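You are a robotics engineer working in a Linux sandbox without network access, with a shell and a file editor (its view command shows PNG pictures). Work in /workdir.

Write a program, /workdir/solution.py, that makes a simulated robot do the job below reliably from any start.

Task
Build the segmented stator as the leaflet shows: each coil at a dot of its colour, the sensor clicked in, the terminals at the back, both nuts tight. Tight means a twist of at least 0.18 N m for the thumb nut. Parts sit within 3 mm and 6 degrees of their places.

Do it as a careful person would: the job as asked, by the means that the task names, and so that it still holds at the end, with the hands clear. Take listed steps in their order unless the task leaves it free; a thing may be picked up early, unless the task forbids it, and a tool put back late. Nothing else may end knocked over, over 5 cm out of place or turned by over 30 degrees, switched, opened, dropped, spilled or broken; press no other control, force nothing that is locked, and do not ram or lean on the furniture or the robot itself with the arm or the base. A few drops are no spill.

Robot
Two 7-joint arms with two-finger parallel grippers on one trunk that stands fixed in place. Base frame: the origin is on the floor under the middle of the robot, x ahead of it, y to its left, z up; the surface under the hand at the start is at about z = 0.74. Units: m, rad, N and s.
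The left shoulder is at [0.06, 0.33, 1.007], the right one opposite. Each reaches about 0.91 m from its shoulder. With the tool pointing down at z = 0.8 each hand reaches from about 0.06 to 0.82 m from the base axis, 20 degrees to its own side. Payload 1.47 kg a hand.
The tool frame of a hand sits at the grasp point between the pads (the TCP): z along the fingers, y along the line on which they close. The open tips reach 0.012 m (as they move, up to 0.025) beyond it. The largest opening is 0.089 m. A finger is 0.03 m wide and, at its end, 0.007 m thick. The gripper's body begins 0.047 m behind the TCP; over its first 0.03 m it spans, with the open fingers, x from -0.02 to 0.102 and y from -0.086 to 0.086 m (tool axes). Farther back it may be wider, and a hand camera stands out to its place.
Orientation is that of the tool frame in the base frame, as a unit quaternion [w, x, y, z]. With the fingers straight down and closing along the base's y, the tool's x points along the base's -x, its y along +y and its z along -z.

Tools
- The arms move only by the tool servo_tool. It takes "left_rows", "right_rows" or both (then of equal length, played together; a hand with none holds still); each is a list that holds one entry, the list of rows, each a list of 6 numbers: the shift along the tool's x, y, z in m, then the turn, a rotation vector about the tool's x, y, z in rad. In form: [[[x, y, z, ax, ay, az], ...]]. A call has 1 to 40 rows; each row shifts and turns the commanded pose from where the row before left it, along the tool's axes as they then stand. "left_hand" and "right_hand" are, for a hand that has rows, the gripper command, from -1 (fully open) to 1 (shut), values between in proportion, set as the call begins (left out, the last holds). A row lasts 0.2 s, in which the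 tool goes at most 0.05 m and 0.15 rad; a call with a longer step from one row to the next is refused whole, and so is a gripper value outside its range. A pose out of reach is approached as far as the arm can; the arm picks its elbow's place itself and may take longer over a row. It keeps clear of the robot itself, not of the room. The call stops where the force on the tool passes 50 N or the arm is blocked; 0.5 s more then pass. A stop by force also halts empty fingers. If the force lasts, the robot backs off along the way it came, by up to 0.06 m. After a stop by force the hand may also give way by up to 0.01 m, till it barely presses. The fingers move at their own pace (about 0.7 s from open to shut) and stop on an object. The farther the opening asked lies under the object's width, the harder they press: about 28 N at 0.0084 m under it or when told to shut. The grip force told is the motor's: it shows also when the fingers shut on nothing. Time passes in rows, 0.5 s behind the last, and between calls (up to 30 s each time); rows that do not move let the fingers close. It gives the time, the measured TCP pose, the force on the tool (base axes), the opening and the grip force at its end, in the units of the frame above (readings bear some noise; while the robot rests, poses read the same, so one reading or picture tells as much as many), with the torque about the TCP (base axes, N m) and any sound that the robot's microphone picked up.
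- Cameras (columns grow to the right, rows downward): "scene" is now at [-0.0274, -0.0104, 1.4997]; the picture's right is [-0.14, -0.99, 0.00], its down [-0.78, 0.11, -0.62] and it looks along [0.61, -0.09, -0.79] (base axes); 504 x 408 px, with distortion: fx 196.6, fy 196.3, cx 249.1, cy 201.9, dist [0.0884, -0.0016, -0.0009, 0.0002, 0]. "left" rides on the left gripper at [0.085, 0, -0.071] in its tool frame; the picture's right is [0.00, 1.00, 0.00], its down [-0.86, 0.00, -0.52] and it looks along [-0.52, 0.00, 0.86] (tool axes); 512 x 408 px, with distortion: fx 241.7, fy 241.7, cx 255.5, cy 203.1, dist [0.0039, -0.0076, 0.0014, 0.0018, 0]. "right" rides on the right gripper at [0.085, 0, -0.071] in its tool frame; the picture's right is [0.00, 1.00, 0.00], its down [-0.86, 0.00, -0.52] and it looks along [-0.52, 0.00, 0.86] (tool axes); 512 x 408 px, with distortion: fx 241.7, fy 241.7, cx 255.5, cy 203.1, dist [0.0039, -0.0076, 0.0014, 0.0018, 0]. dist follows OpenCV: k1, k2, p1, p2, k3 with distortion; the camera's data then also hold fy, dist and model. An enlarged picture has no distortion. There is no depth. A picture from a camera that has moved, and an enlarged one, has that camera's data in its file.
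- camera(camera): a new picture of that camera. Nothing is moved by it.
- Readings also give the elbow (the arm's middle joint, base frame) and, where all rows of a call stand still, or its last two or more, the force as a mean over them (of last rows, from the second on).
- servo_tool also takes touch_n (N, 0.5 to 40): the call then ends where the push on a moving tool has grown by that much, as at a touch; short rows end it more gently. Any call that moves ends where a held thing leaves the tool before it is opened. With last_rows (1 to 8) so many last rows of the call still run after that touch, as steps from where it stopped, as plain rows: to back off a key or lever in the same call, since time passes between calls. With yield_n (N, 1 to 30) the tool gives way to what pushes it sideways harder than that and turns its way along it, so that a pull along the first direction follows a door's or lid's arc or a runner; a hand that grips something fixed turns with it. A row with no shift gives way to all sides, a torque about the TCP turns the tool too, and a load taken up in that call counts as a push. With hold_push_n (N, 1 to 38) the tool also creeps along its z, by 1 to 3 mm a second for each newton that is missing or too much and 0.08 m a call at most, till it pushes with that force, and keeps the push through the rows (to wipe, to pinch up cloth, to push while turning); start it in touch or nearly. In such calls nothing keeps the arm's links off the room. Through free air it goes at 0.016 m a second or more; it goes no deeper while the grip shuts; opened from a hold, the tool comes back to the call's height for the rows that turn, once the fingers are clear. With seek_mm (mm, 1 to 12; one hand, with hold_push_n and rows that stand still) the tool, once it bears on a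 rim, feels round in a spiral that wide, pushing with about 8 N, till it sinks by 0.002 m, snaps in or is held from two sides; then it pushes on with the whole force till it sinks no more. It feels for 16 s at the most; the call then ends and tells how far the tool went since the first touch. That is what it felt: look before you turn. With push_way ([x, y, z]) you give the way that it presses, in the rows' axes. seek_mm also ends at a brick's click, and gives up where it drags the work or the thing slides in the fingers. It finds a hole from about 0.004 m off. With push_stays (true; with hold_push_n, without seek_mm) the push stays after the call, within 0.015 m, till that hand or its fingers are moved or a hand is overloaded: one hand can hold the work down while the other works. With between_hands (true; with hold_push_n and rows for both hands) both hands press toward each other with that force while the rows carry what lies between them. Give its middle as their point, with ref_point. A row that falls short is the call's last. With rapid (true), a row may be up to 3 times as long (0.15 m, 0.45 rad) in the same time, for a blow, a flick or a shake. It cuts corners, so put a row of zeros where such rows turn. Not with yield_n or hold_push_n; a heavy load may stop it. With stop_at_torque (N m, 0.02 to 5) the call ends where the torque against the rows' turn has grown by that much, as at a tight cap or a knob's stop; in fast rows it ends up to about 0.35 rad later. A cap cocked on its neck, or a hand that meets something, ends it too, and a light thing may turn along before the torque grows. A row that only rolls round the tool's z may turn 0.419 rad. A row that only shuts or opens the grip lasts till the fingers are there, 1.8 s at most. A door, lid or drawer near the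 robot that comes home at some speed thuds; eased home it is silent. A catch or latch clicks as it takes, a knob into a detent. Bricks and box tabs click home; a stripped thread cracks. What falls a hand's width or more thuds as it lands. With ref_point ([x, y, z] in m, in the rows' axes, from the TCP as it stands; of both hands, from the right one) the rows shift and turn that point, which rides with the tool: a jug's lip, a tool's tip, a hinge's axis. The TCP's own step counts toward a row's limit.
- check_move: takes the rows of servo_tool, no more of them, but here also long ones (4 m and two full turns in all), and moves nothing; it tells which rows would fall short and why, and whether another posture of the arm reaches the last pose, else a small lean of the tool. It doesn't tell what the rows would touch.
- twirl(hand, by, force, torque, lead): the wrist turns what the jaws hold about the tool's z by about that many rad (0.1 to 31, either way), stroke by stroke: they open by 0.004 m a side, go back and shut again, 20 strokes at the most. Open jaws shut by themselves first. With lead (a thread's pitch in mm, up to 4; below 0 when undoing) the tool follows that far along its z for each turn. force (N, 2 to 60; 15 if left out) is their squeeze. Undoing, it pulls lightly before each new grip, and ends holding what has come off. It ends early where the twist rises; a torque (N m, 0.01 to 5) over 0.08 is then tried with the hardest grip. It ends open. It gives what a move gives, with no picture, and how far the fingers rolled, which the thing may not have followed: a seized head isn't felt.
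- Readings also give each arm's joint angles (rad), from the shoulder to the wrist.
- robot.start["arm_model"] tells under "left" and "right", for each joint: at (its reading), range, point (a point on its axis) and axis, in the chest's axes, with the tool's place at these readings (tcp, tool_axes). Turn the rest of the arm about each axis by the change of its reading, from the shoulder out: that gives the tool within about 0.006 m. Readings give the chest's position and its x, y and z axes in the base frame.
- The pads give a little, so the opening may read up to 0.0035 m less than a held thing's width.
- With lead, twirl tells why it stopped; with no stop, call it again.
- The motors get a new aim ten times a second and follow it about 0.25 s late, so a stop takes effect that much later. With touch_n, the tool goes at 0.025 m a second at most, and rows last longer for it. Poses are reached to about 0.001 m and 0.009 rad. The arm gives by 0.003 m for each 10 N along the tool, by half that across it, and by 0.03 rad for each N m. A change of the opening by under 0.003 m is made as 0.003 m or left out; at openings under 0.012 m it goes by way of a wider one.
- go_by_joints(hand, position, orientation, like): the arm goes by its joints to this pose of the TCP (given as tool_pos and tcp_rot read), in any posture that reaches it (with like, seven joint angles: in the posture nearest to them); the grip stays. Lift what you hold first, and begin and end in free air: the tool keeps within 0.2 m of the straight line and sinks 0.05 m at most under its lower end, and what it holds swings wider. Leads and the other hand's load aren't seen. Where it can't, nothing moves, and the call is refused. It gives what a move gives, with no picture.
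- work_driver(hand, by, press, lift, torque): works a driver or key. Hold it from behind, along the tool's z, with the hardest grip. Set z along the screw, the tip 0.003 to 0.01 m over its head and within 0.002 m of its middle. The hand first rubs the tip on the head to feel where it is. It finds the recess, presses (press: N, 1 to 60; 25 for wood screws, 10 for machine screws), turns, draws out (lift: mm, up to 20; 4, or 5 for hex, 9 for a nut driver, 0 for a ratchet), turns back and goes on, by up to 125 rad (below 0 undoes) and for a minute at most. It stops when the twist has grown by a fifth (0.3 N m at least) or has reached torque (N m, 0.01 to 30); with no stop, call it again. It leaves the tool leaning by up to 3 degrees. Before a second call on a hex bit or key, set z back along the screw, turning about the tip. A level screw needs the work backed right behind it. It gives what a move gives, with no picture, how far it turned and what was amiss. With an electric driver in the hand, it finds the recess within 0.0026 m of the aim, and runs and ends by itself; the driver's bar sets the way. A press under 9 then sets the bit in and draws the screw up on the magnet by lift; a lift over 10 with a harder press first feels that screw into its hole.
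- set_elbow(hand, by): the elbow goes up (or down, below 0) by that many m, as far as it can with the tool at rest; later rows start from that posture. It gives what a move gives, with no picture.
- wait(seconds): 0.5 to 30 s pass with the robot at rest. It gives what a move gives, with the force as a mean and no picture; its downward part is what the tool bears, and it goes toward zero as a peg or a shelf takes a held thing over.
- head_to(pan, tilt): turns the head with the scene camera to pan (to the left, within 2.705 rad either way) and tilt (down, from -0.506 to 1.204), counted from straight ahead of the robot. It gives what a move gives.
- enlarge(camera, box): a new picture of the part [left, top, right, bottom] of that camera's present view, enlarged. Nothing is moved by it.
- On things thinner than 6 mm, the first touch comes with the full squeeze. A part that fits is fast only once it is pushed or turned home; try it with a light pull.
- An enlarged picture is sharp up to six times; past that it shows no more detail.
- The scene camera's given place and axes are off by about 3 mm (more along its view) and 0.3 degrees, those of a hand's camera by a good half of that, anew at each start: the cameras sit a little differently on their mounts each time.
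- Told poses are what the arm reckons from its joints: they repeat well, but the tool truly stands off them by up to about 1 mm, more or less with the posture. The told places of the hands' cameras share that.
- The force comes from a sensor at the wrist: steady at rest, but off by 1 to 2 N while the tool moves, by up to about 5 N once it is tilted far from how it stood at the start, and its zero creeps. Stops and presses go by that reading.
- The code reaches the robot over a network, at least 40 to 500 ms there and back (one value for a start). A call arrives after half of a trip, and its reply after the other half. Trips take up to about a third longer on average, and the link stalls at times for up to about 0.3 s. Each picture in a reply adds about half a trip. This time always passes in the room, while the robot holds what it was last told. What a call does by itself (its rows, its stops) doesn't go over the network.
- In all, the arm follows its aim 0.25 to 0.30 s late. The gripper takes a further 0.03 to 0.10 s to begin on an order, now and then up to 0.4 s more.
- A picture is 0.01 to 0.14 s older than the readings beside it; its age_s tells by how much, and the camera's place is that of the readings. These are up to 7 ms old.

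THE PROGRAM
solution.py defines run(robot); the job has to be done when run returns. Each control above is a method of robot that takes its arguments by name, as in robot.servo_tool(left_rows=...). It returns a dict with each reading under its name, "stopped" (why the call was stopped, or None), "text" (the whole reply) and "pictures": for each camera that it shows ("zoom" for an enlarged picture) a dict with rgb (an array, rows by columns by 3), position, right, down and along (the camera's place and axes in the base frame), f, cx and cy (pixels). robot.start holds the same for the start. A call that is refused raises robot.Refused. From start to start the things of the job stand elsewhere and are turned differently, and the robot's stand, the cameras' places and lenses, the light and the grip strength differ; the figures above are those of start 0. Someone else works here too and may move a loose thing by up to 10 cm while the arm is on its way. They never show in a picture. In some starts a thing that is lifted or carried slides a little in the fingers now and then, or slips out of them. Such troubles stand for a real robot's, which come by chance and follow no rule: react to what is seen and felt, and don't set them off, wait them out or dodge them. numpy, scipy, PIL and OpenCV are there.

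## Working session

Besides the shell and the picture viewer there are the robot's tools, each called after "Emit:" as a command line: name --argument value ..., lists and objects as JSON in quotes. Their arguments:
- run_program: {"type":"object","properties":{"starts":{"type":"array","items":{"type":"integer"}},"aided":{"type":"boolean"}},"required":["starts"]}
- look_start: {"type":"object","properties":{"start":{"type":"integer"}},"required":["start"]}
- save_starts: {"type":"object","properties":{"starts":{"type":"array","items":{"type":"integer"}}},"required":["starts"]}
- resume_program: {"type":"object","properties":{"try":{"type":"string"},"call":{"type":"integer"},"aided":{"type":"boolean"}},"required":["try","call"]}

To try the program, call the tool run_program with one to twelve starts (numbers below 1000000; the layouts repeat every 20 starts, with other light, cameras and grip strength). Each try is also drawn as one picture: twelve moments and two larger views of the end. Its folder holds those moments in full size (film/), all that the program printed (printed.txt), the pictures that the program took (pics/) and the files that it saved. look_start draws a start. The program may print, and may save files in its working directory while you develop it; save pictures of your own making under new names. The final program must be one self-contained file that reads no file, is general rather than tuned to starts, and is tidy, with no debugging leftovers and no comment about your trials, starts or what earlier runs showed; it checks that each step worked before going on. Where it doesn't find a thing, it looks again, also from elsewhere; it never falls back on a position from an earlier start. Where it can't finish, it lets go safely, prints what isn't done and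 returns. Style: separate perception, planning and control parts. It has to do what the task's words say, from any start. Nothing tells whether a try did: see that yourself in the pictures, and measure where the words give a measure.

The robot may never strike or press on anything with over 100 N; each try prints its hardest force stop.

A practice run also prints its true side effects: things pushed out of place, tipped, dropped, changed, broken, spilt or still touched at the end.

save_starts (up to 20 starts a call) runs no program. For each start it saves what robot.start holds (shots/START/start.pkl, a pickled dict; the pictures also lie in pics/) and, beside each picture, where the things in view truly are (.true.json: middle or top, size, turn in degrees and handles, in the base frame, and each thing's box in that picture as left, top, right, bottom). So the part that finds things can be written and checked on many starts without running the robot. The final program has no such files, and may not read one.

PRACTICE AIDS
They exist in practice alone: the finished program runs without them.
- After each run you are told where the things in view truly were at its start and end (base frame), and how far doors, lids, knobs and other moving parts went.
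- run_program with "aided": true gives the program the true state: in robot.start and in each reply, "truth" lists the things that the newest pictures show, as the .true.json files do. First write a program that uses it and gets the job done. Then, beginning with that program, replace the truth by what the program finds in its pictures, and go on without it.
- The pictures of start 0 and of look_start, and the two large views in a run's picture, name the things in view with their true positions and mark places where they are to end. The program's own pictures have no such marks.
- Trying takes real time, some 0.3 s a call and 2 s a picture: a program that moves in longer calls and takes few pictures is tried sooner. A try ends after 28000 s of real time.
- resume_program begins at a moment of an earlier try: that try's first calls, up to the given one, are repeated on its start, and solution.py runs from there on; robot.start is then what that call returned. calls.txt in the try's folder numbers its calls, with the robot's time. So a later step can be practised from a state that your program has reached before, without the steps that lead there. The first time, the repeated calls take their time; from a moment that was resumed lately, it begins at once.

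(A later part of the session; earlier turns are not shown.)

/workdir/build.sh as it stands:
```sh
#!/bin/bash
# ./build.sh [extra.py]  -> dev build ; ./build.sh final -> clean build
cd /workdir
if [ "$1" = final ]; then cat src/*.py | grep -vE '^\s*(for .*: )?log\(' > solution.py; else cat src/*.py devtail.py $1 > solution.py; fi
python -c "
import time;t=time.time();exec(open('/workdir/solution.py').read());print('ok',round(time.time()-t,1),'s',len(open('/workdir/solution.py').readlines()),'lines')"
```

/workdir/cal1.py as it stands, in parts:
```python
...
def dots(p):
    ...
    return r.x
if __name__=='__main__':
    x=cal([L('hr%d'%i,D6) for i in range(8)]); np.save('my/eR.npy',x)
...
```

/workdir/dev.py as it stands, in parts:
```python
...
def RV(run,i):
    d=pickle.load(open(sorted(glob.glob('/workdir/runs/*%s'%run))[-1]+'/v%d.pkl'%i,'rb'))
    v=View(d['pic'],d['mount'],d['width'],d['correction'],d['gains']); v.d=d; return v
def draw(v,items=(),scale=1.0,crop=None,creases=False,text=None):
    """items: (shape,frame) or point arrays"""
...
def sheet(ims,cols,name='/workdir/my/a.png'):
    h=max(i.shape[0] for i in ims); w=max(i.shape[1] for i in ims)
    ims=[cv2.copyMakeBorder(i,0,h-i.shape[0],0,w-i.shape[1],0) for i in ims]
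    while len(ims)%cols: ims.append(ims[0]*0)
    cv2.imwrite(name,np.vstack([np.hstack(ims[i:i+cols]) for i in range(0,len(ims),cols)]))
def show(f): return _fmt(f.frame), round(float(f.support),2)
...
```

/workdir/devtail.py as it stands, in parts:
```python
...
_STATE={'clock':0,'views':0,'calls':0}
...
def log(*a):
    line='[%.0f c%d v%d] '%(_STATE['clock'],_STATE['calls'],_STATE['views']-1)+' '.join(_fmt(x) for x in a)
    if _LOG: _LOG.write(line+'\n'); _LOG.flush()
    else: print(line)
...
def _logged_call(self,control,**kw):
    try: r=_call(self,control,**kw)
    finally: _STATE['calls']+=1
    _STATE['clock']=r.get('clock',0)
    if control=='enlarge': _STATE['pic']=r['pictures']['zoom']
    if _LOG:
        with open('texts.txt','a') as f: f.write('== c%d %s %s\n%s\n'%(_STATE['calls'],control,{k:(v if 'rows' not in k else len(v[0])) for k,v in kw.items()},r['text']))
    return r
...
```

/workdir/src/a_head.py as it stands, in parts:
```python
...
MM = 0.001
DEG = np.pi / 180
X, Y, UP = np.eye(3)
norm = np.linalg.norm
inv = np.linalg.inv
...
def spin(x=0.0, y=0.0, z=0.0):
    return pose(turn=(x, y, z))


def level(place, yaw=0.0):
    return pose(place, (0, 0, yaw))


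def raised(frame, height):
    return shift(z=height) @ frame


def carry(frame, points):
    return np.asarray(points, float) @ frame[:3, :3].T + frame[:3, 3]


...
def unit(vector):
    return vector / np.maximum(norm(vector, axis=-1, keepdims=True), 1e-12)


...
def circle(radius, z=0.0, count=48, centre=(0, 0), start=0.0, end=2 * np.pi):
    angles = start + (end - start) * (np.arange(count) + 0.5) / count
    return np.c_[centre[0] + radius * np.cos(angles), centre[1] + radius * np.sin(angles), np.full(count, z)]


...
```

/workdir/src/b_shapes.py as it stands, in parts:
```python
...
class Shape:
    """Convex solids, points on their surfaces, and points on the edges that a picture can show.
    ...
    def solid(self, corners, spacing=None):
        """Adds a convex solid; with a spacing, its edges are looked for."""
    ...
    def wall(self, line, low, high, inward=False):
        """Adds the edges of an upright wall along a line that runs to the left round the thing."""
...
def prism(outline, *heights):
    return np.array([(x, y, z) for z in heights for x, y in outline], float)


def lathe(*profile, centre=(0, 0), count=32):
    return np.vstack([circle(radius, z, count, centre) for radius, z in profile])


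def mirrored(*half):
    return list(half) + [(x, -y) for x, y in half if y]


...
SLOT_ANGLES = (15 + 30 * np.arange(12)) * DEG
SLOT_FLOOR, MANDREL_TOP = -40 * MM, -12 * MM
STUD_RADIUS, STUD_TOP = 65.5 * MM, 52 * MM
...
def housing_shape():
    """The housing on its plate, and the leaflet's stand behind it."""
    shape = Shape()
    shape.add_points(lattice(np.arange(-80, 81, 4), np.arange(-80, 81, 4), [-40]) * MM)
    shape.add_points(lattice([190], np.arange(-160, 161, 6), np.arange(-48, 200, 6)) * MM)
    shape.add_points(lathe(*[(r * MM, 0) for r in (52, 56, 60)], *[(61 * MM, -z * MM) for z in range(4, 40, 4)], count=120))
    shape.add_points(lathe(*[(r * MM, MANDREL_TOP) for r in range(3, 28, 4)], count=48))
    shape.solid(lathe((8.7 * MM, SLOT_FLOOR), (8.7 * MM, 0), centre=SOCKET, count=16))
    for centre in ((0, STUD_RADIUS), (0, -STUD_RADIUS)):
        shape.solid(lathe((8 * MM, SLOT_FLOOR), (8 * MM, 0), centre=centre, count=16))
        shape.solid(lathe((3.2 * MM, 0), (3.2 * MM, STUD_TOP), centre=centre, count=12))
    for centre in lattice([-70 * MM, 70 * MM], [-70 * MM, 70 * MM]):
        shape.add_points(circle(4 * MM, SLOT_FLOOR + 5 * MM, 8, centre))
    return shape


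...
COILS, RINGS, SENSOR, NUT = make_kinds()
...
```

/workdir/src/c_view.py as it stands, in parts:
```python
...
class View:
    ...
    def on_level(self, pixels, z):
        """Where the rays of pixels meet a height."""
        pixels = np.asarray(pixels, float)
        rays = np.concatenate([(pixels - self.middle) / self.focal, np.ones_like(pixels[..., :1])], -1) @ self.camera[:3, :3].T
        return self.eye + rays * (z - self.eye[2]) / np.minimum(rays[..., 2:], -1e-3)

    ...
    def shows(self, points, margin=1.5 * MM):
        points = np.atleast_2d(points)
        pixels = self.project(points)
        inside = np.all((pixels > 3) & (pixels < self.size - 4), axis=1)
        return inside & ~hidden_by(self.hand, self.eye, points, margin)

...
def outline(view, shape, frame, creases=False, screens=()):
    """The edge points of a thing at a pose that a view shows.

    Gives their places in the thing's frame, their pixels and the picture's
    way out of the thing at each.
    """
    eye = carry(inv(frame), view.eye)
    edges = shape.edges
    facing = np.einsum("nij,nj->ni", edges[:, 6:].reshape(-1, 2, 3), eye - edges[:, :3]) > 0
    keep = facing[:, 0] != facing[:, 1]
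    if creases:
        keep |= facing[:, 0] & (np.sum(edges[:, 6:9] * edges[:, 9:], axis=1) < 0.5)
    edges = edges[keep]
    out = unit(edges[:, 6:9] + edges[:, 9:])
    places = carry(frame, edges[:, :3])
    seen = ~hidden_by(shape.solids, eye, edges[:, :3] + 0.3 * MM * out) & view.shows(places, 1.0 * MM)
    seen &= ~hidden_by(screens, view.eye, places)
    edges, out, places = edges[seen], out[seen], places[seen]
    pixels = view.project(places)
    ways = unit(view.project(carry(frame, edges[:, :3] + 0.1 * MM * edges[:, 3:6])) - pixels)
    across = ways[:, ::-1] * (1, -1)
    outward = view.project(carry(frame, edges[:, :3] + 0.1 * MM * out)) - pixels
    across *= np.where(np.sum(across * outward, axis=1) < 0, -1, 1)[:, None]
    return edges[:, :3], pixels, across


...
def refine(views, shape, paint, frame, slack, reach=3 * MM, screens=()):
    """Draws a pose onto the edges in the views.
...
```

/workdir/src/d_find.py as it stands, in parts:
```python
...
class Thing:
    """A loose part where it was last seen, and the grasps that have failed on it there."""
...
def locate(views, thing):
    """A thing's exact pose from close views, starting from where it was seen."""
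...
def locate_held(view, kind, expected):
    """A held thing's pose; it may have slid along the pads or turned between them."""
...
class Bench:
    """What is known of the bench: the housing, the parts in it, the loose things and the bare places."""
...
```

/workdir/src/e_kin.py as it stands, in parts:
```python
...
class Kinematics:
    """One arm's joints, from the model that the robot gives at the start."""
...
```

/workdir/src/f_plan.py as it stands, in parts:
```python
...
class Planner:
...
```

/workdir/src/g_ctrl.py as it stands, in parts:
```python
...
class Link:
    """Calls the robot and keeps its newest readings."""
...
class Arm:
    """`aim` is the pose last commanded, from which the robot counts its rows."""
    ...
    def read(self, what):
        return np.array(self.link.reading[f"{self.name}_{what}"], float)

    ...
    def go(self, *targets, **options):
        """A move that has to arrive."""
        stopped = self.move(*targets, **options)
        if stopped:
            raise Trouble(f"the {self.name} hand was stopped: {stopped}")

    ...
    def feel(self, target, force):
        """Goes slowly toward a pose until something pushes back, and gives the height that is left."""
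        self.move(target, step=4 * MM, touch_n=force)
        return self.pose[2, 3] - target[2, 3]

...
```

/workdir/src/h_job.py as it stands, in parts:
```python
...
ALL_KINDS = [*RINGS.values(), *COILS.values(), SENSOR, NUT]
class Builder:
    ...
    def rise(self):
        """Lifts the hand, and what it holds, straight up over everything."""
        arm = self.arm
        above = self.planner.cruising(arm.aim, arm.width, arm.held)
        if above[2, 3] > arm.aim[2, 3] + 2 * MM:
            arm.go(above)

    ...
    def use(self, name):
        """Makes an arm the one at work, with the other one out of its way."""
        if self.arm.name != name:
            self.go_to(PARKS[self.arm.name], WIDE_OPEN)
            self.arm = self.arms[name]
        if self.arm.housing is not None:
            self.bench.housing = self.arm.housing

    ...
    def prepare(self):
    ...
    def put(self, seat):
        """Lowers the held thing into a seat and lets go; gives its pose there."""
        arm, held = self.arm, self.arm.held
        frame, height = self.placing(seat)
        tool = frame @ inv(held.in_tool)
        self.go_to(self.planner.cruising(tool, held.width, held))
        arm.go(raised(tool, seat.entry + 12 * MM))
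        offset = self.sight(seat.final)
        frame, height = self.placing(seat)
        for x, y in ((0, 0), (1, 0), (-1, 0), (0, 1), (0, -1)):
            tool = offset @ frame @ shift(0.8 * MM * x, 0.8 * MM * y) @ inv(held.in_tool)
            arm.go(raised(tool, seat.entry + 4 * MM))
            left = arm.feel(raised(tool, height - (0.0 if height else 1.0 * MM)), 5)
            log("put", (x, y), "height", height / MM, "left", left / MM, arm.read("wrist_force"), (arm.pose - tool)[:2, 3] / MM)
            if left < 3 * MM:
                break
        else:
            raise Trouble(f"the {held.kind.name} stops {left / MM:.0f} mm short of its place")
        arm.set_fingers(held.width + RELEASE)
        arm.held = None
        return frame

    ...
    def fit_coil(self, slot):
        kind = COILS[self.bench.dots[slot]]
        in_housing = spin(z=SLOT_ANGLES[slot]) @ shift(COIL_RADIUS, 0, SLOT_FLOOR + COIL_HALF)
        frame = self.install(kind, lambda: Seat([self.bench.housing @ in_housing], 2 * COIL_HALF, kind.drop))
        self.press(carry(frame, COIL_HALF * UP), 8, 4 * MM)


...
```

View /workdir/my/a.png

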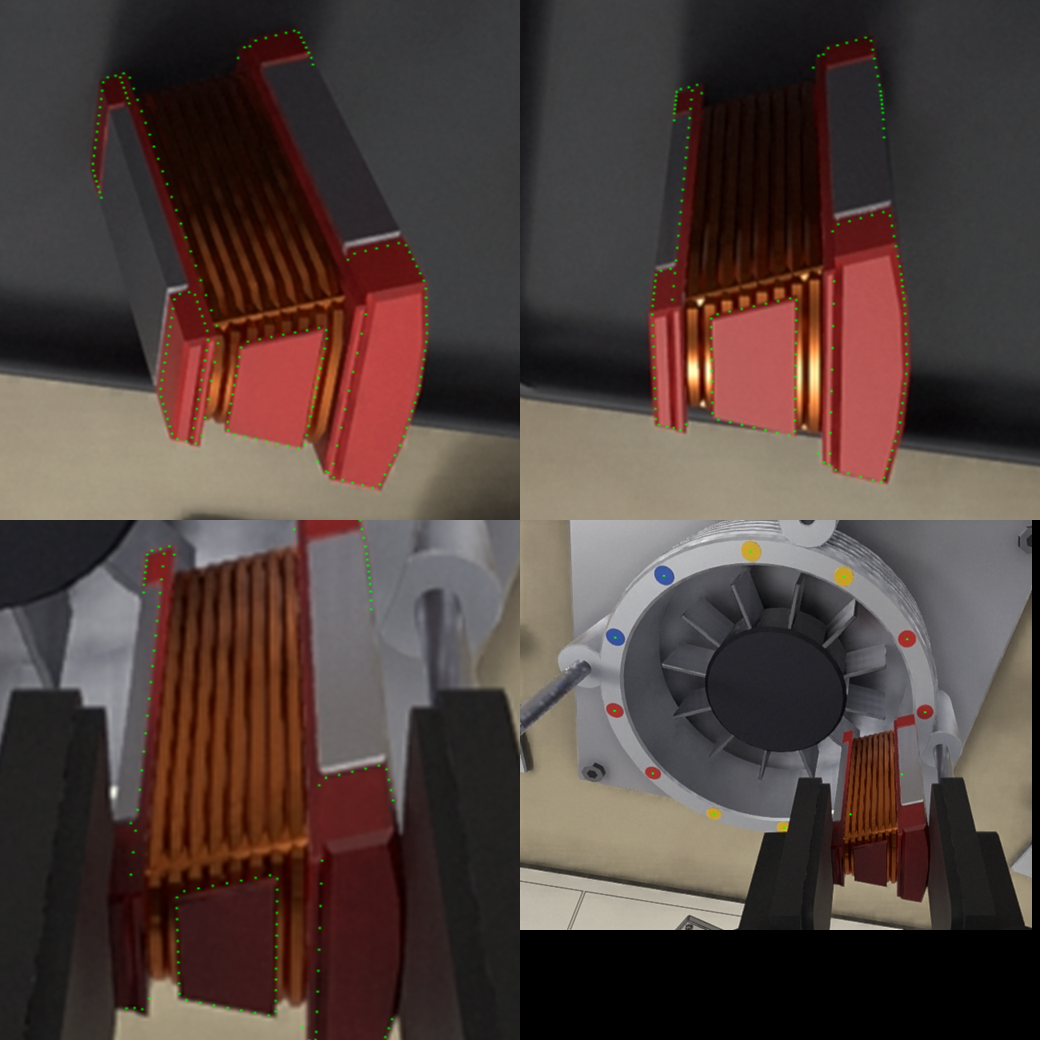

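```bash
cd /workdir && sed -i 's/SLOT_FLOOR, MANDREL_TOP = -40 \* MM, -12 \* MM/PLATE_TOP, SLOT_FLOOR, MANDREL_TOP = -40 * MM, -36 * MM, -12 * MM/; s/lathe((8.7 \* MM, SLOT_FLOOR)/lathe((8.7 * MM, PLATE_TOP)/; s/lathe((8 \* MM, SLOT_FLOOR)/lathe((8 * MM, PLATE_TOP)/; s/circle(4 \* MM, SLOT_FLOOR + 5/circle(4 * MM, PLATE_TOP + 5/' src/b_shapes.py && sed -i "s/_STATE\['clock'\]=r.get('clock',0)/_STATE['clock']=r.get('clock',_STATE['clock'])/" devtail.py && python - <<'E'
s=open('/workdir/src/h_job.py').read()
s=s.replace('''            left = arm.feel(raised(tool, height - (0.0''','''            log("entry", (carry(arm.pose @ held.in_tool, -0.026 * UP) - carry(arm.aim @ held.in_tool, -0.026 * UP)) / MM)
            left = arm.feel(raised(tool, height - (0.0''')
open('/workdir/src/h_job.py','w').write(s)
E
cat >> devtail.py <<'E'
def save_state(b,name):
    be=b.bench
    _pickle.dump(dict(calls=_STATE['calls'],arm=b.arm.name,arms={n:dict(correction=a.correction,gains=a.gains,housing=a.housing,aim=a.aim,mount=a.mount,lens={k:v for k,v in a.lens.items()},kin=dict(a.kinematics.__dict__)) for n,a in b.arms.items()},
        housing=be.housing,dots=be.dots,seated=[(k.name,f) for k,f in be.seated],things=[(t.kind.name,t.frame,t.support) for t in be.things],post=be.post,bare=be.bare),open('state_%s.pkl'%name,'wb'))
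    log('STATE',name)
def load_state(robot,path):
    d=_pickle.load(open(path,'rb')); K={k.name:k for k in ALL_KINDS}
    b=Builder.__new__(Builder); b.link=Link(robot); b.arms={}
    for n,x in d['arms'].items():
        a=Arm.__new__(Arm); a.link=b.link; a.name=n; a.held=None; k=Kinematics.__new__(Kinematics); k.__dict__.update(x.pop('kin')); a.kinematics=k; a.__dict__.update(x); b.arms[n]=a
    be=b.bench=Bench(); be.housing=d['housing']; be.dots=d['dots']; be.seated=[(K[n],f) for n,f in d['seated']]; be.things=[Thing(K[n],f,s) for n,f,s in d['things']]; be.post=d['post']; be.bare=d['bare']
    b.planner=Planner(be,{n:a.kinematics for n,a in b.arms.items()}); b.arm=b.arms[d['arm']]; _STATE['calls']=d['calls']
    return b
E
cat > x1.py <<'E'
def run(robot):
    builder = Builder(robot)
    builder.prepare(); builder.rise(); builder.arm.go(rest=1); save_state(builder,'prep')
    for colour in COILS:
        for slot in range(12):
            if builder.bench.dots[slot] == colour:
                builder.fit_coil(slot)
    builder.use('right'); builder.arm.go(rest=1); save_state(builder,'coils')
E
./build.sh x1.py
```

```text
ok 0.6 s 1665 lines
```

Emit:
run_program --starts '[0]'

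```text
start 0: the program crashed; ended at 249 s after 120 calls; force stops 0; side effects: sg red1 is still touched; picture: runs/012_start0/film.png
truly, at the start (base frame, m): red coil segment middle [0.438, 0.334, 0.77], turned 0.0 degrees; red coil segment middle [0.437, 0.276, 0.77], turned 3.0 degrees; yellow coil segment middle [0.494, 0.333, 0.77], turned -3.0 degrees; yellow coil segment middle [0.493, 0.275, 0.77], turned 0.0 degrees; blue coil segment middle [0.55, 0.333, 0.77], turned -6.0 degrees; blue coil segment middle [0.549, 0.275, 0.77], turned -3.0 degrees; red coil segment middle [0.437, 0.218, 0.77], turned 6.0 degrees; red coil segment middle [0.437, 0.16, 0.77], turned 9.0 degrees; yellow coil segment middle [0.493, 0.217, 0.77], turned 3.0 degrees; yellow coil segment middle [0.493, 0.159, 0.77], turned 6.0 degrees; blue coil segment middle [0.549, 0.217, 0.77], turned 0.0 degrees; blue coil segment middle [0.549, 0.159, 0.77], turned 3.0 degrees; black bus ring middle [0.514, -0.223, 0.756], turned -85.0 degrees; red bus ring middle [0.494, -0.413, 0.768], turned -129.0 degrees; yellow bus ring middle [0.682, -0.207, 0.768], turned -85.0 degrees; blue bus ring middle [0.726, -0.485, 0.762], turned 95.0 degrees
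truly, at the end (base frame, m): red coil segment middle [0.438, 0.334, 0.77], turned 0.0 degrees; red coil segment middle [0.655, -0.048, 0.785], turned -75.0 degrees; yellow coil segment middle [0.494, 0.333, 0.77], turned -3.0 degrees; yellow coil segment middle [0.493, 0.275, 0.77], turned 0.0 degrees; blue coil segment middle [0.55, 0.333, 0.77], turned -6.0 degrees; blue coil segment middle [0.549, 0.275, 0.77], turned -3.0 degrees; red coil segment middle [0.617, 0.018, 0.778], turned 134.0 degrees; red coil segment middle [0.635, 0.028, 0.778], turned 105.0 degrees; yellow coil segment middle [0.493, 0.217, 0.77], turned 3.0 degrees; yellow coil segment middle [0.493, 0.159, 0.77], turned 6.0 degrees; blue coil segment middle [0.549, 0.217, 0.77], turned 0.0 degrees; blue coil segment middle [0.549, 0.159, 0.77], turned 3.0 degrees; black bus ring middle [0.514, -0.223, 0.756], turned -85.0 degrees; red bus ring middle [0.494, -0.413, 0.768], turned -129.0 degrees; yellow bus ring middle [0.682, -0.207, 0.768], turned -85.0 degrees; blue bus ring middle [0.726, -0.485, 0.762], turned 95.0 degrees
Traceback (most recent call last):
  File "solution.py", line 1664, in run
    builder.fit_coil(slot)
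    ~~~~~~~~~~~~~~~~^^^^^^
  File "solution.py", line 1599, in fit_coil
    frame = self.install(kind, lambda: Seat([self.bench.housing @ in_housing], 2 * COIL_HALF, kind.drop))
  File "solution.py", line 1571, in install
    frame = self.put(seat() if target.final else target)
  File "solution.py", line 1562, in put
    raise Trouble(f"the {held.kind.name} stops {left / MM:.0f} mm short of its place")
<run_path>.Trouble: the red coil stops 12 mm short of its place
```

```bash
cd /workdir && sed -n '23,200p' runs/012_start0/log.txt | cut -c1-200
```

```text
[115 c60 v23] STATE prep
[124 c64 v25] seen red coil <[436.2, 159.5, 769.7] y8.4 t0.4> 0.7013 [-0.5, -0.17, -0.15]
[131 c68 v25] grip red coil left 0.60 0.60 left 0.26 width 24.00 [0.4, -0.2, 0.3] [0.35, 0.08, 0.06, 2.45, -0.01, 0.61, 2.14]
[143 c72 v26] held 0.65 [0.69, 0.36, 0.04] [-0.2, -0.69, 0.07] 24.00 [0.21, 0.72, 0.42, 1.31, -0.3, 1.17, -2.23]
[143 c72 v26] dots 9 [0.04, 0.13, 0.13] -0.01 0.03
[146 c73 v26] entry [0.51, 0.34, -0.35]
[150 c74 v26] put (0, 0) height 0.00 left 0.7425 [-0.4, 0.2, 0.6] [-0.47, 0.3]
[156 c78 v26] press 0.10 [-0.8, 0.4, 5.4] 
[166 c83 v28] seen red coil <[436.9, 217.3, 769.3] y5.6 t0.5> 0.66 [1.4, -0.65, 0.89]
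[173 c87 v28] grip red coil left 0.00 1.25 left 0.19 width 24.00 [0.1, -0.4, 0.2] [0.23, 0.03, 0.06, 2.51, -0.01, 0.6, 1.97]
[184 c91 v29] held 0.7540 [0.69, 0.45, -0.29] [-0.36, -0.54, 0.31] 24.00 [0.23, 0.69, 0.4, 1.36, -0.27, 1.15, -1.7]
[184 c91 v29] dots 9 [-0.33, 0.26, 0.11] 0.00 0.03
[185 c92 v29] entry [0.35, 0.22, 0.24]
[188 c93 v29] put (0, 0) height 10.50 left -0.76 [0.1, -0.3, -1.3] [-0.05, -0.04]
[194 c97 v29] press 0.20 [-1.9, 0.9, 7.3] 
[205 c102 v31] seen red coil <[437.4, 274.8, 774.2] y2.5 t1.4> 0.67 [-0.18, -1.12, 5.36]
[213 c106 v31] grip red coil left 6.00 6.00 left -0.21 width 26.00 [0.0, -0.2, -0.1] [0.64, -0.11, -0.49, 2.8, -2.7, 0.4, 2.84]
[224 c110 v32] held 0.8015 [-1.34, 0.28, 1.74] [-0.01, -0.53, 0.03] 26.00 [-0.25, 0.83, 0.86, 1.73, 0.18, 0.33, -1.2]
[225 c111 v32] entry [-0.1314, 0.175, 0.7013]
[229 c112 v32] put (0, 0) height 0.00 left 10.58 [-0.5, 0.1, -1.7] [-0.06, 0.22]
[231 c113 v32] entry [-0.06, -0.37, 0.34]
[235 c114 v32] put (1, 0) height 0.00 left 12.98 [-0.4, 0.3, -1.9] [-0.27, -0.91]
[236 c115 v32] entry [0.44, -0.41, -0.66]
[240 c116 v32] put (-1, 0) height 0.00 left 11.38 [-2.0, 1.1, -0.6] [0.34, -0.86]
[241 c117 v32] entry [0.93, 0.54, 0.05]
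[244 c118 v32] put (0, 1) height 0.00 left 12.88 [-0.8, -0.2, -1.7] [-0.04, -0.79]
[246 c119 v32] entry [0.23, 0.35, 0.07]
[249 c120 v32] put (0, -1) height 0.00 left 11.78 [-0.5, 0.5, -1.8] [0.61, -0.38]
```

```bash
cd /workdir && cat > t3.py <<'E'
from dev import *
K=COILS['red']; v=[RV('012_start0',i) for i in (30,31,29)]
f=locate(v[:2],Thing(K,level((0.4376,0.2759,0.7689),0.04),1)); print(show(f))
g=refine(v[:2],K.shape,'red',level((0.4376,0.2759,0.7689),0.04),[.005]*3+[.2]*3); print(show(g), [show(refine([x],K.shape,'red',g.frame,[.005]*3+[.2]*3)) for x in v[:2]])
h=locate_held(v[2],K,v[2].tool@v[2].d['held'][1]); print(show(h))
sheet([draw(v[0],[(K.shape,f.frame)],2,520),draw(v[1],[(K.shape,f.frame)],2,520),draw(v[1],[(K.shape,g.frame)],2,520),draw(v[2],[(K.shape,h.frame)],2.5,520)],2)
E
python t3.py
```

```text
('<[437.2, 274.6, 773.8] y2.3 t1.5>', 0.7)
('<[437.5, 274.9, 769.8] y2.1 t0.8>', 0.62) [('<[437.3, 273.6, 774.1] y2.4 t0.6>', 0.87), ('<[437.7, 275.0, 773.6] y2.3 t2.0>', 0.97)]
('<[615.9, 18.0, 841.8] y134.6 t0.5>', 0.75)
```

View /workdir/my/a.png

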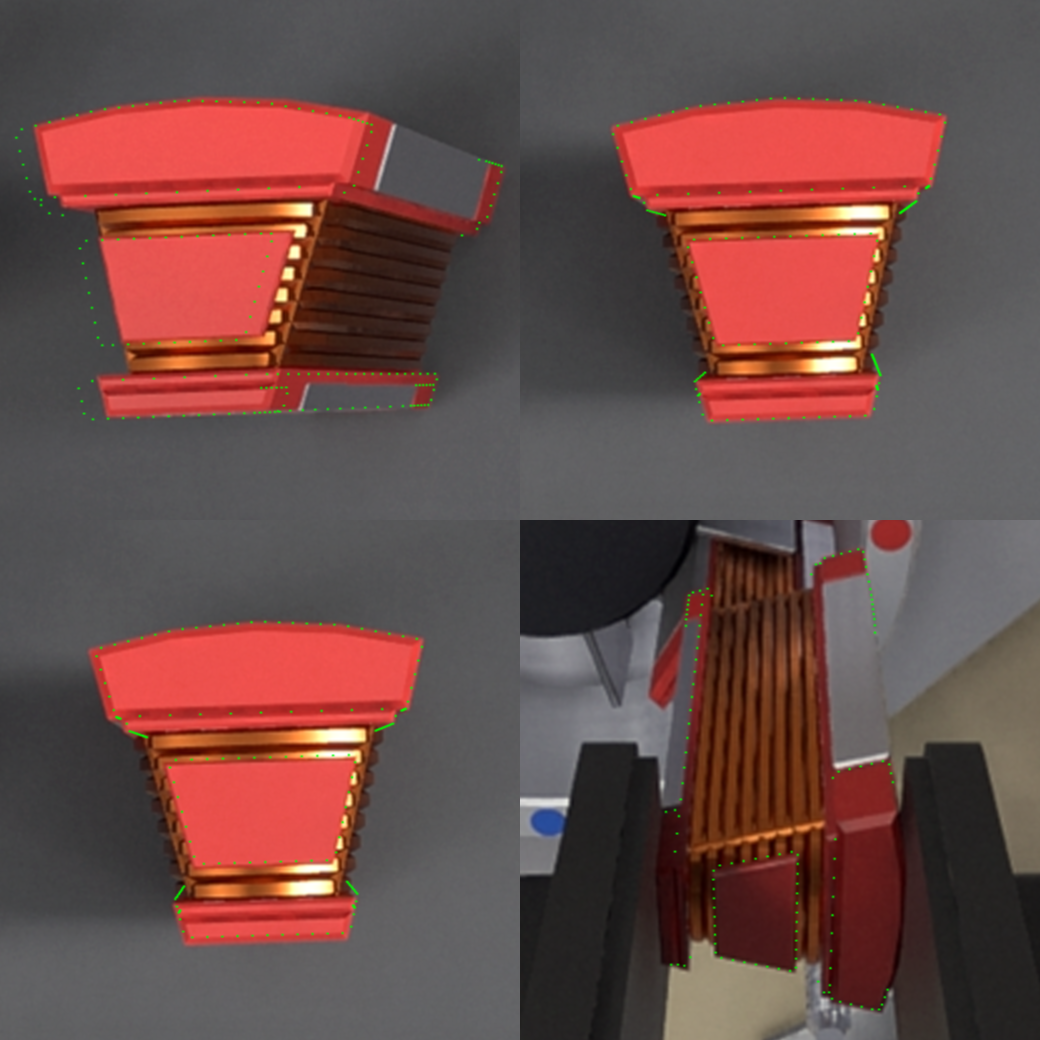

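```bash
cd /workdir && python - <<'E'
s=open('src/c_view.py').read()
s=s.replace("    edges = edges[keep]\n","    edges = edges[keep & (norm(np.cross(edges[:, 3:6], unit(eye - edges[:, :3])), axis=1) > 0.3)]\n")
open('src/c_view.py','w').write(s)
s=open('t2.py').read()
open('dimfit.py','w').write(s[:s.index("if __name__")].replace("[0.003]*3+[0.1]*3,2*MM","[0.003]*3+[0.1]*3,2.5*MM"))
E
cat > t2.py <<'E'
from dimfit import *
R=lambda i:RV('012_start0',i)
CL=R(30).d['correction']; CR=R(12).d['correction']; gR=R(12).d['gains']
def coil(x):
    L,sw,yw0,yw1,capz,ch,ifw,ifx,fz,ofx,ofw,pz,px0,px1,pw0,pw1,yx,L2,ycx,botz=x
    shoe = mirrored((-L, sw), (-10.2, sw+0.45)); shoe_top = mirrored((-L+ch, sw-0.5), (-10.2, sw-0.3))
    yoke = mirrored((yx, yw0), (ycx, yw1), (L2-0.42, 6.5), (L2, 0))
    yoke_top = mirrored((yx+0.3, yw0-ch), (ycx-ch*0.6, yw1-ch), (L2-0.42-ch, 6.3), (L2-ch, 0))
    s=Shape()
    for end,cz in ((1,capz),(-1,botz)):
        for wide,top in ((shoe,shoe_top),(yoke,yoke_top)):
            s.solid(np.vstack([prism(wide,cz*end,(26-ch)*end),prism(top,26*end)])*MM,1.2*MM)
    s.solid(prism(mirrored((-10.2,ifw-0.3),(ifx,ifw)),-fz,fz)*MM,2*MM)
    s.solid(prism(mirrored((ofx,ofw),(yx,ofw+0.3)),-fz,fz)*MM,2*MM)
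    s.solid(prism(mirrored((px0,pw0),(px1,pw1)),24.8,pz)*MM,1.2*MM)
    for o in (shoe,yoke): s.solid(prism(o,-botz,capz)*MM)
    s.solid(prism(mirrored((-8.6,6.2),(3.6,9.2)),-24,24)*MM)
    return s
c0,c1,c2,c3,cc=[V('005_start0/c%d'%i,CL) for i in range(4)]+[V('004_start0/coils',CL)]
G=[([R(24),R(25)],'red',level((0.4362,0.1595,0.7697),0.15)),([R(27),R(28)],'red',level((0.4369,0.2173,0.7697),0.1)),([R(30),R(31)],'red',level((0.4375,0.275,0.7697),0.04)),
   ([c0,c1,cc],'yellow',level((0.4925,0.2168,0.7697),0.05)),([c2,cc],'yellow',level((0.493,0.275,0.7697),0.0)),([c3,cc],'red',level((0.437,0.3335,0.7697),0.0))]
G+=[([R(i)],'red',R(i).tool@R(i).d['held'][1]) for i in (26,29)]
x0=[12,6.3,11.6,13.1,18,0.8,7.0,-9,25.4,3.8,10.4,25.7,-6.5,1.5,5.4,7.4,4.9,12,10.2,18]
sh,fr=dims(coil,x0,G,10)
for g,f in zip(G,fr): print(fmt(f),[round(float(refine([v],sh,g[1],f,[1e-5]*6,1e-4).support),2) for v in g[0]], fmt(inv(g[2])@f))
ims=[draw(c1,[(sh,fr[3])],1.6,500),draw(c2,[(sh,fr[4])],1.4,500),draw(c3,[(sh,fr[5])],1.4,500),draw(R(30),[(sh,fr[2])],2,500),draw(R(31),[(sh,fr[2])],2,500),draw(R(29),[(sh,fr[7])],2.4,500)]
sheet(ims,3)
def sen(x): return Shape().solid(lathe((x[0]-x[3],-x[1]),(x[0],-x[1]+x[3]),(x[0],x[1]-x[2]),(x[0]-x[2],x[1]))*MM,1.2*MM)
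vs=[V('005_start0/s0',CR),V('005_start0/s1',CR),V('004_start0/nuts',CR)]
c=vs[0].on_level([403,250],0.747); d=vs[0].on_level([480,290],0.747)-c
sh,fr=dims(sen,[7,10.5,1,0.5],[(vs,'green',level(c,np.arctan2(d[1],d[0]))@spin(y=-np.pi/2))]); print(fmt(fr[0]))
def nut(x): return Shape().solid(lathe((x[0],-x[1]),(x[0],x[1]),count=48)*MM,1.2*MM).wall(circle(x[2]*MM,0,20),None,x[1]*MM,True)
vs=[V('005_start0/n0',CR),V('005_start0/n1',CR),V('004_start0/nuts',CR)]
c=vs[0].on_level([463,202],0.760)
sh,fr=dims(nut,[13,5,3.2],[(vs,'brass',level(c-[0,0,0.005]))]); print(fmt(fr[0]))
def ring(x):
    s=Shape()
    s.wall(circle(x[0]*MM,0,80),-x[4]*MM,0).wall(circle(x[1]*MM,0,60),-x[4]*MM,0,True)
    for side in (-1,1):
        c=(0,side*x[2]*MM); s.wall(circle(x[3]*MM,0,26,c,side*np.pi/2-2,side*np.pi/2+2),-x[4]*MM,0); s.wall(circle(x[5]*MM,0,16,c),-x[4]*MM,0,True)
    return s
for c,p,T in (('r','red',level((0.4896,-0.4102,0.759),-38.6*DEG)),('y','yellow',level((0.673,-0.208,0.759),5*DEG)),('k','black',level((0.514,-0.223,0.759),5*DEG))):
    sh,fr=dims(ring,[55.5,38,66,9.3,5,4],[([V('005_start0/%s0'%c,CR),V('005_start0/%s1'%c,CR)]+[R(i) for i in range(8,15) if R(i).shows(carry(T,circle(0.07))).all()],p,T)],12); print(fmt(fr[0]))
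E
python t2.py
```

```text
Traceback (most recent call last):
  File "/workdir/t2.py", line 24, in <module>
    sh,fr=dims(coil,x0,G,10)
          ~~~~^^^^^^^^^^^^^^
  File "/workdir/dimfit.py", line 13, in dims
    gap,sp=find_edges(v,paint,px,ac,span)
           ~~~~~~~~~~^^^^^^^^^^^^^^^^^^^^
  File "<string>", line 553, in find_edges
  File "<string>", line 553, in <genexpr>
  File "<string>", line 429, in sample
cv2.error: OpenCV(4.12.0) /io/opencv/modules/imgproc/src/imgwarp.cpp:1703: error: (-215:Assertion failed) !_map1.empty() in function 'remap'
```

View /workdir/my/a.png

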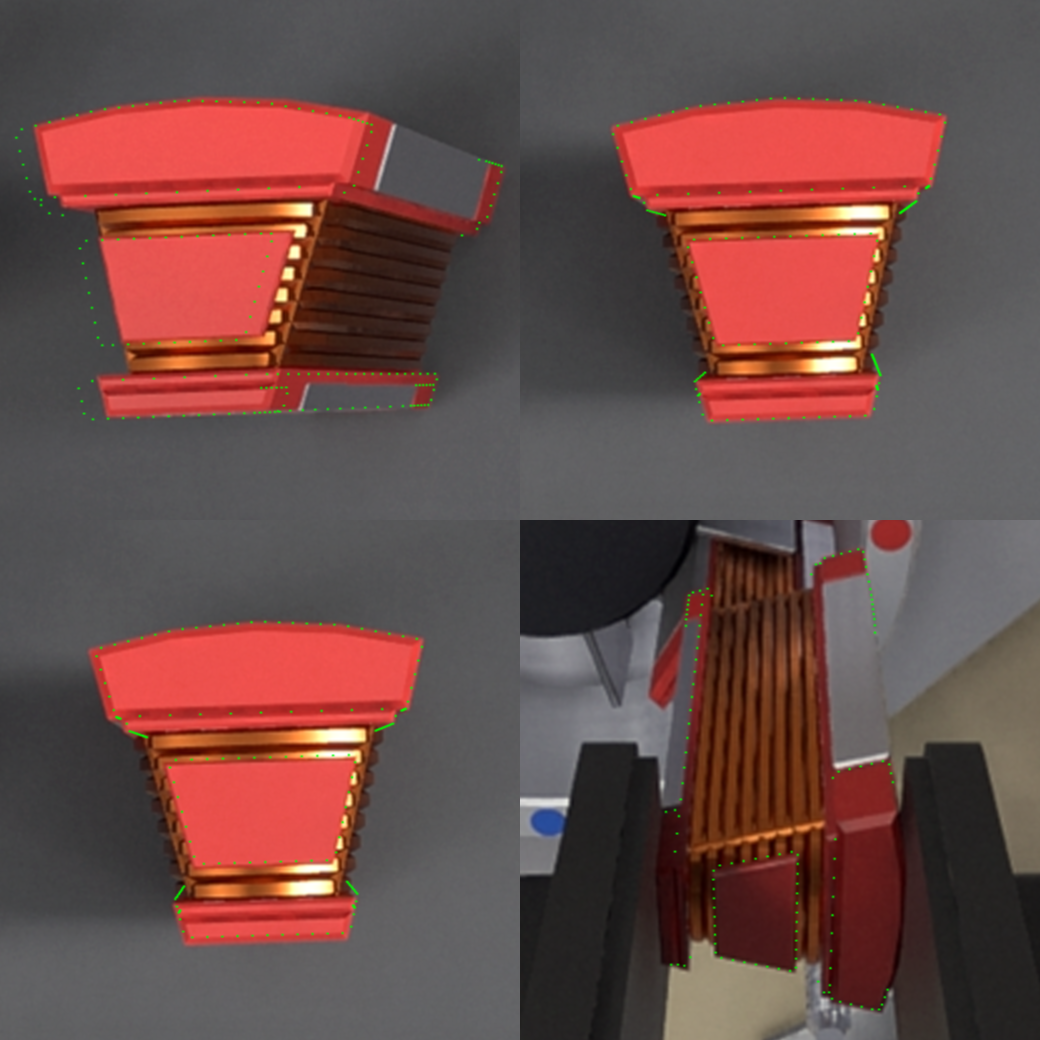

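```bash
cd /workdir && sed -i 's/^                gap,sp=find_edges/                if len(px)<5: continue\n                gap,sp=find_edges/' dimfit.py && python t2.py
```

```text
[12.38  6.41 11.7  13.1  17.54  0.78  7.19 -9.36 25.63  3.68 10.45 25.21 -6.84  1.12  5.44  7.57  4.6  11.67  9.92 19.79] sd [0.02  0.01  0.02  0.01  0.025 0.02  0.01  0.02  0.025 0.03  0.025 0.02  0.02  0.02  0.015 0.015 0.02  0.02  0.02  0.405] med gap 0.44
<[436.7, 159.1, 769.2] y8.3 t0.4> [0.86, 0.82] <[0.4, -0.5, -0.5] y-0.3 t0.4>
<[437.3, 217.0, 768.9] y5.2 t0.5> [0.85, 0.83] <[0.4, -0.4, -0.8] y-0.5 t0.5>
<[437.9, 275.1, 769.4] y2.2 t0.1> [0.86, 0.31] <[0.4, 0.1, -0.3] y-0.1 t0.1>
<[493.3, 217.0, 770.1] y2.4 t0.2> [0.98, 0.92, 0.42] <[0.8, 0.2, 0.4] y-0.4 t0.2>
<[493.8, 274.5, 769.7] y-0.5 t0.3> [0.87, 0.77] <[0.8, -0.5, 0.0] y-0.5 t0.3>
<[438.2, 333.3, 769.9] y-0.8 t0.7> [0.9, 0.0] <[1.2, -0.2, 0.2] y-0.8 t0.7>
<[634.5, 28.0, 840.8] y105.0 t0.5> [0.73] <[0.6, -0.1, -0.7] y0.0 t0.5>
<[616.3, 18.6, 841.2] y134.4 t0.3> [0.77] <[0.7, 0.0, -0.3] y-0.5 t0.4>
[ 6.89 10.75 -0.02  1.53] sd [0.015 0.04  0.075 0.085] med gap 0.33
<[407.3, -9.3, 746.7] y59.4 t90.9>
[12.74  4.94  3.39] sd [0.015 0.035 0.035] med gap 0.99
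<[458.8, -72.9, 754.7] y-1.5 t3.4>
[55.86 38.18 65.98  9.31  3.76  3.83] sd [0.02  0.025 0.035 0.03  0.08  0.035] med gap 0.38
<[490.1, -410.0, 757.9] y-39.0 t0.2>
[55.81 38.22 66.1   9.11  3.95  3.99] sd [0.03  0.03  0.035 0.03  0.07  0.035] med gap 0.33
<[673.2, -207.8, 757.9] y5.1 t0.0>
[55.9  38.3  66.01  9.35  3.72  3.79] sd [0.025 0.035 0.035 0.03  0.08  0.035] med gap 0.29
<[513.8, -222.8, 758.0] y5.2 t0.2>
```

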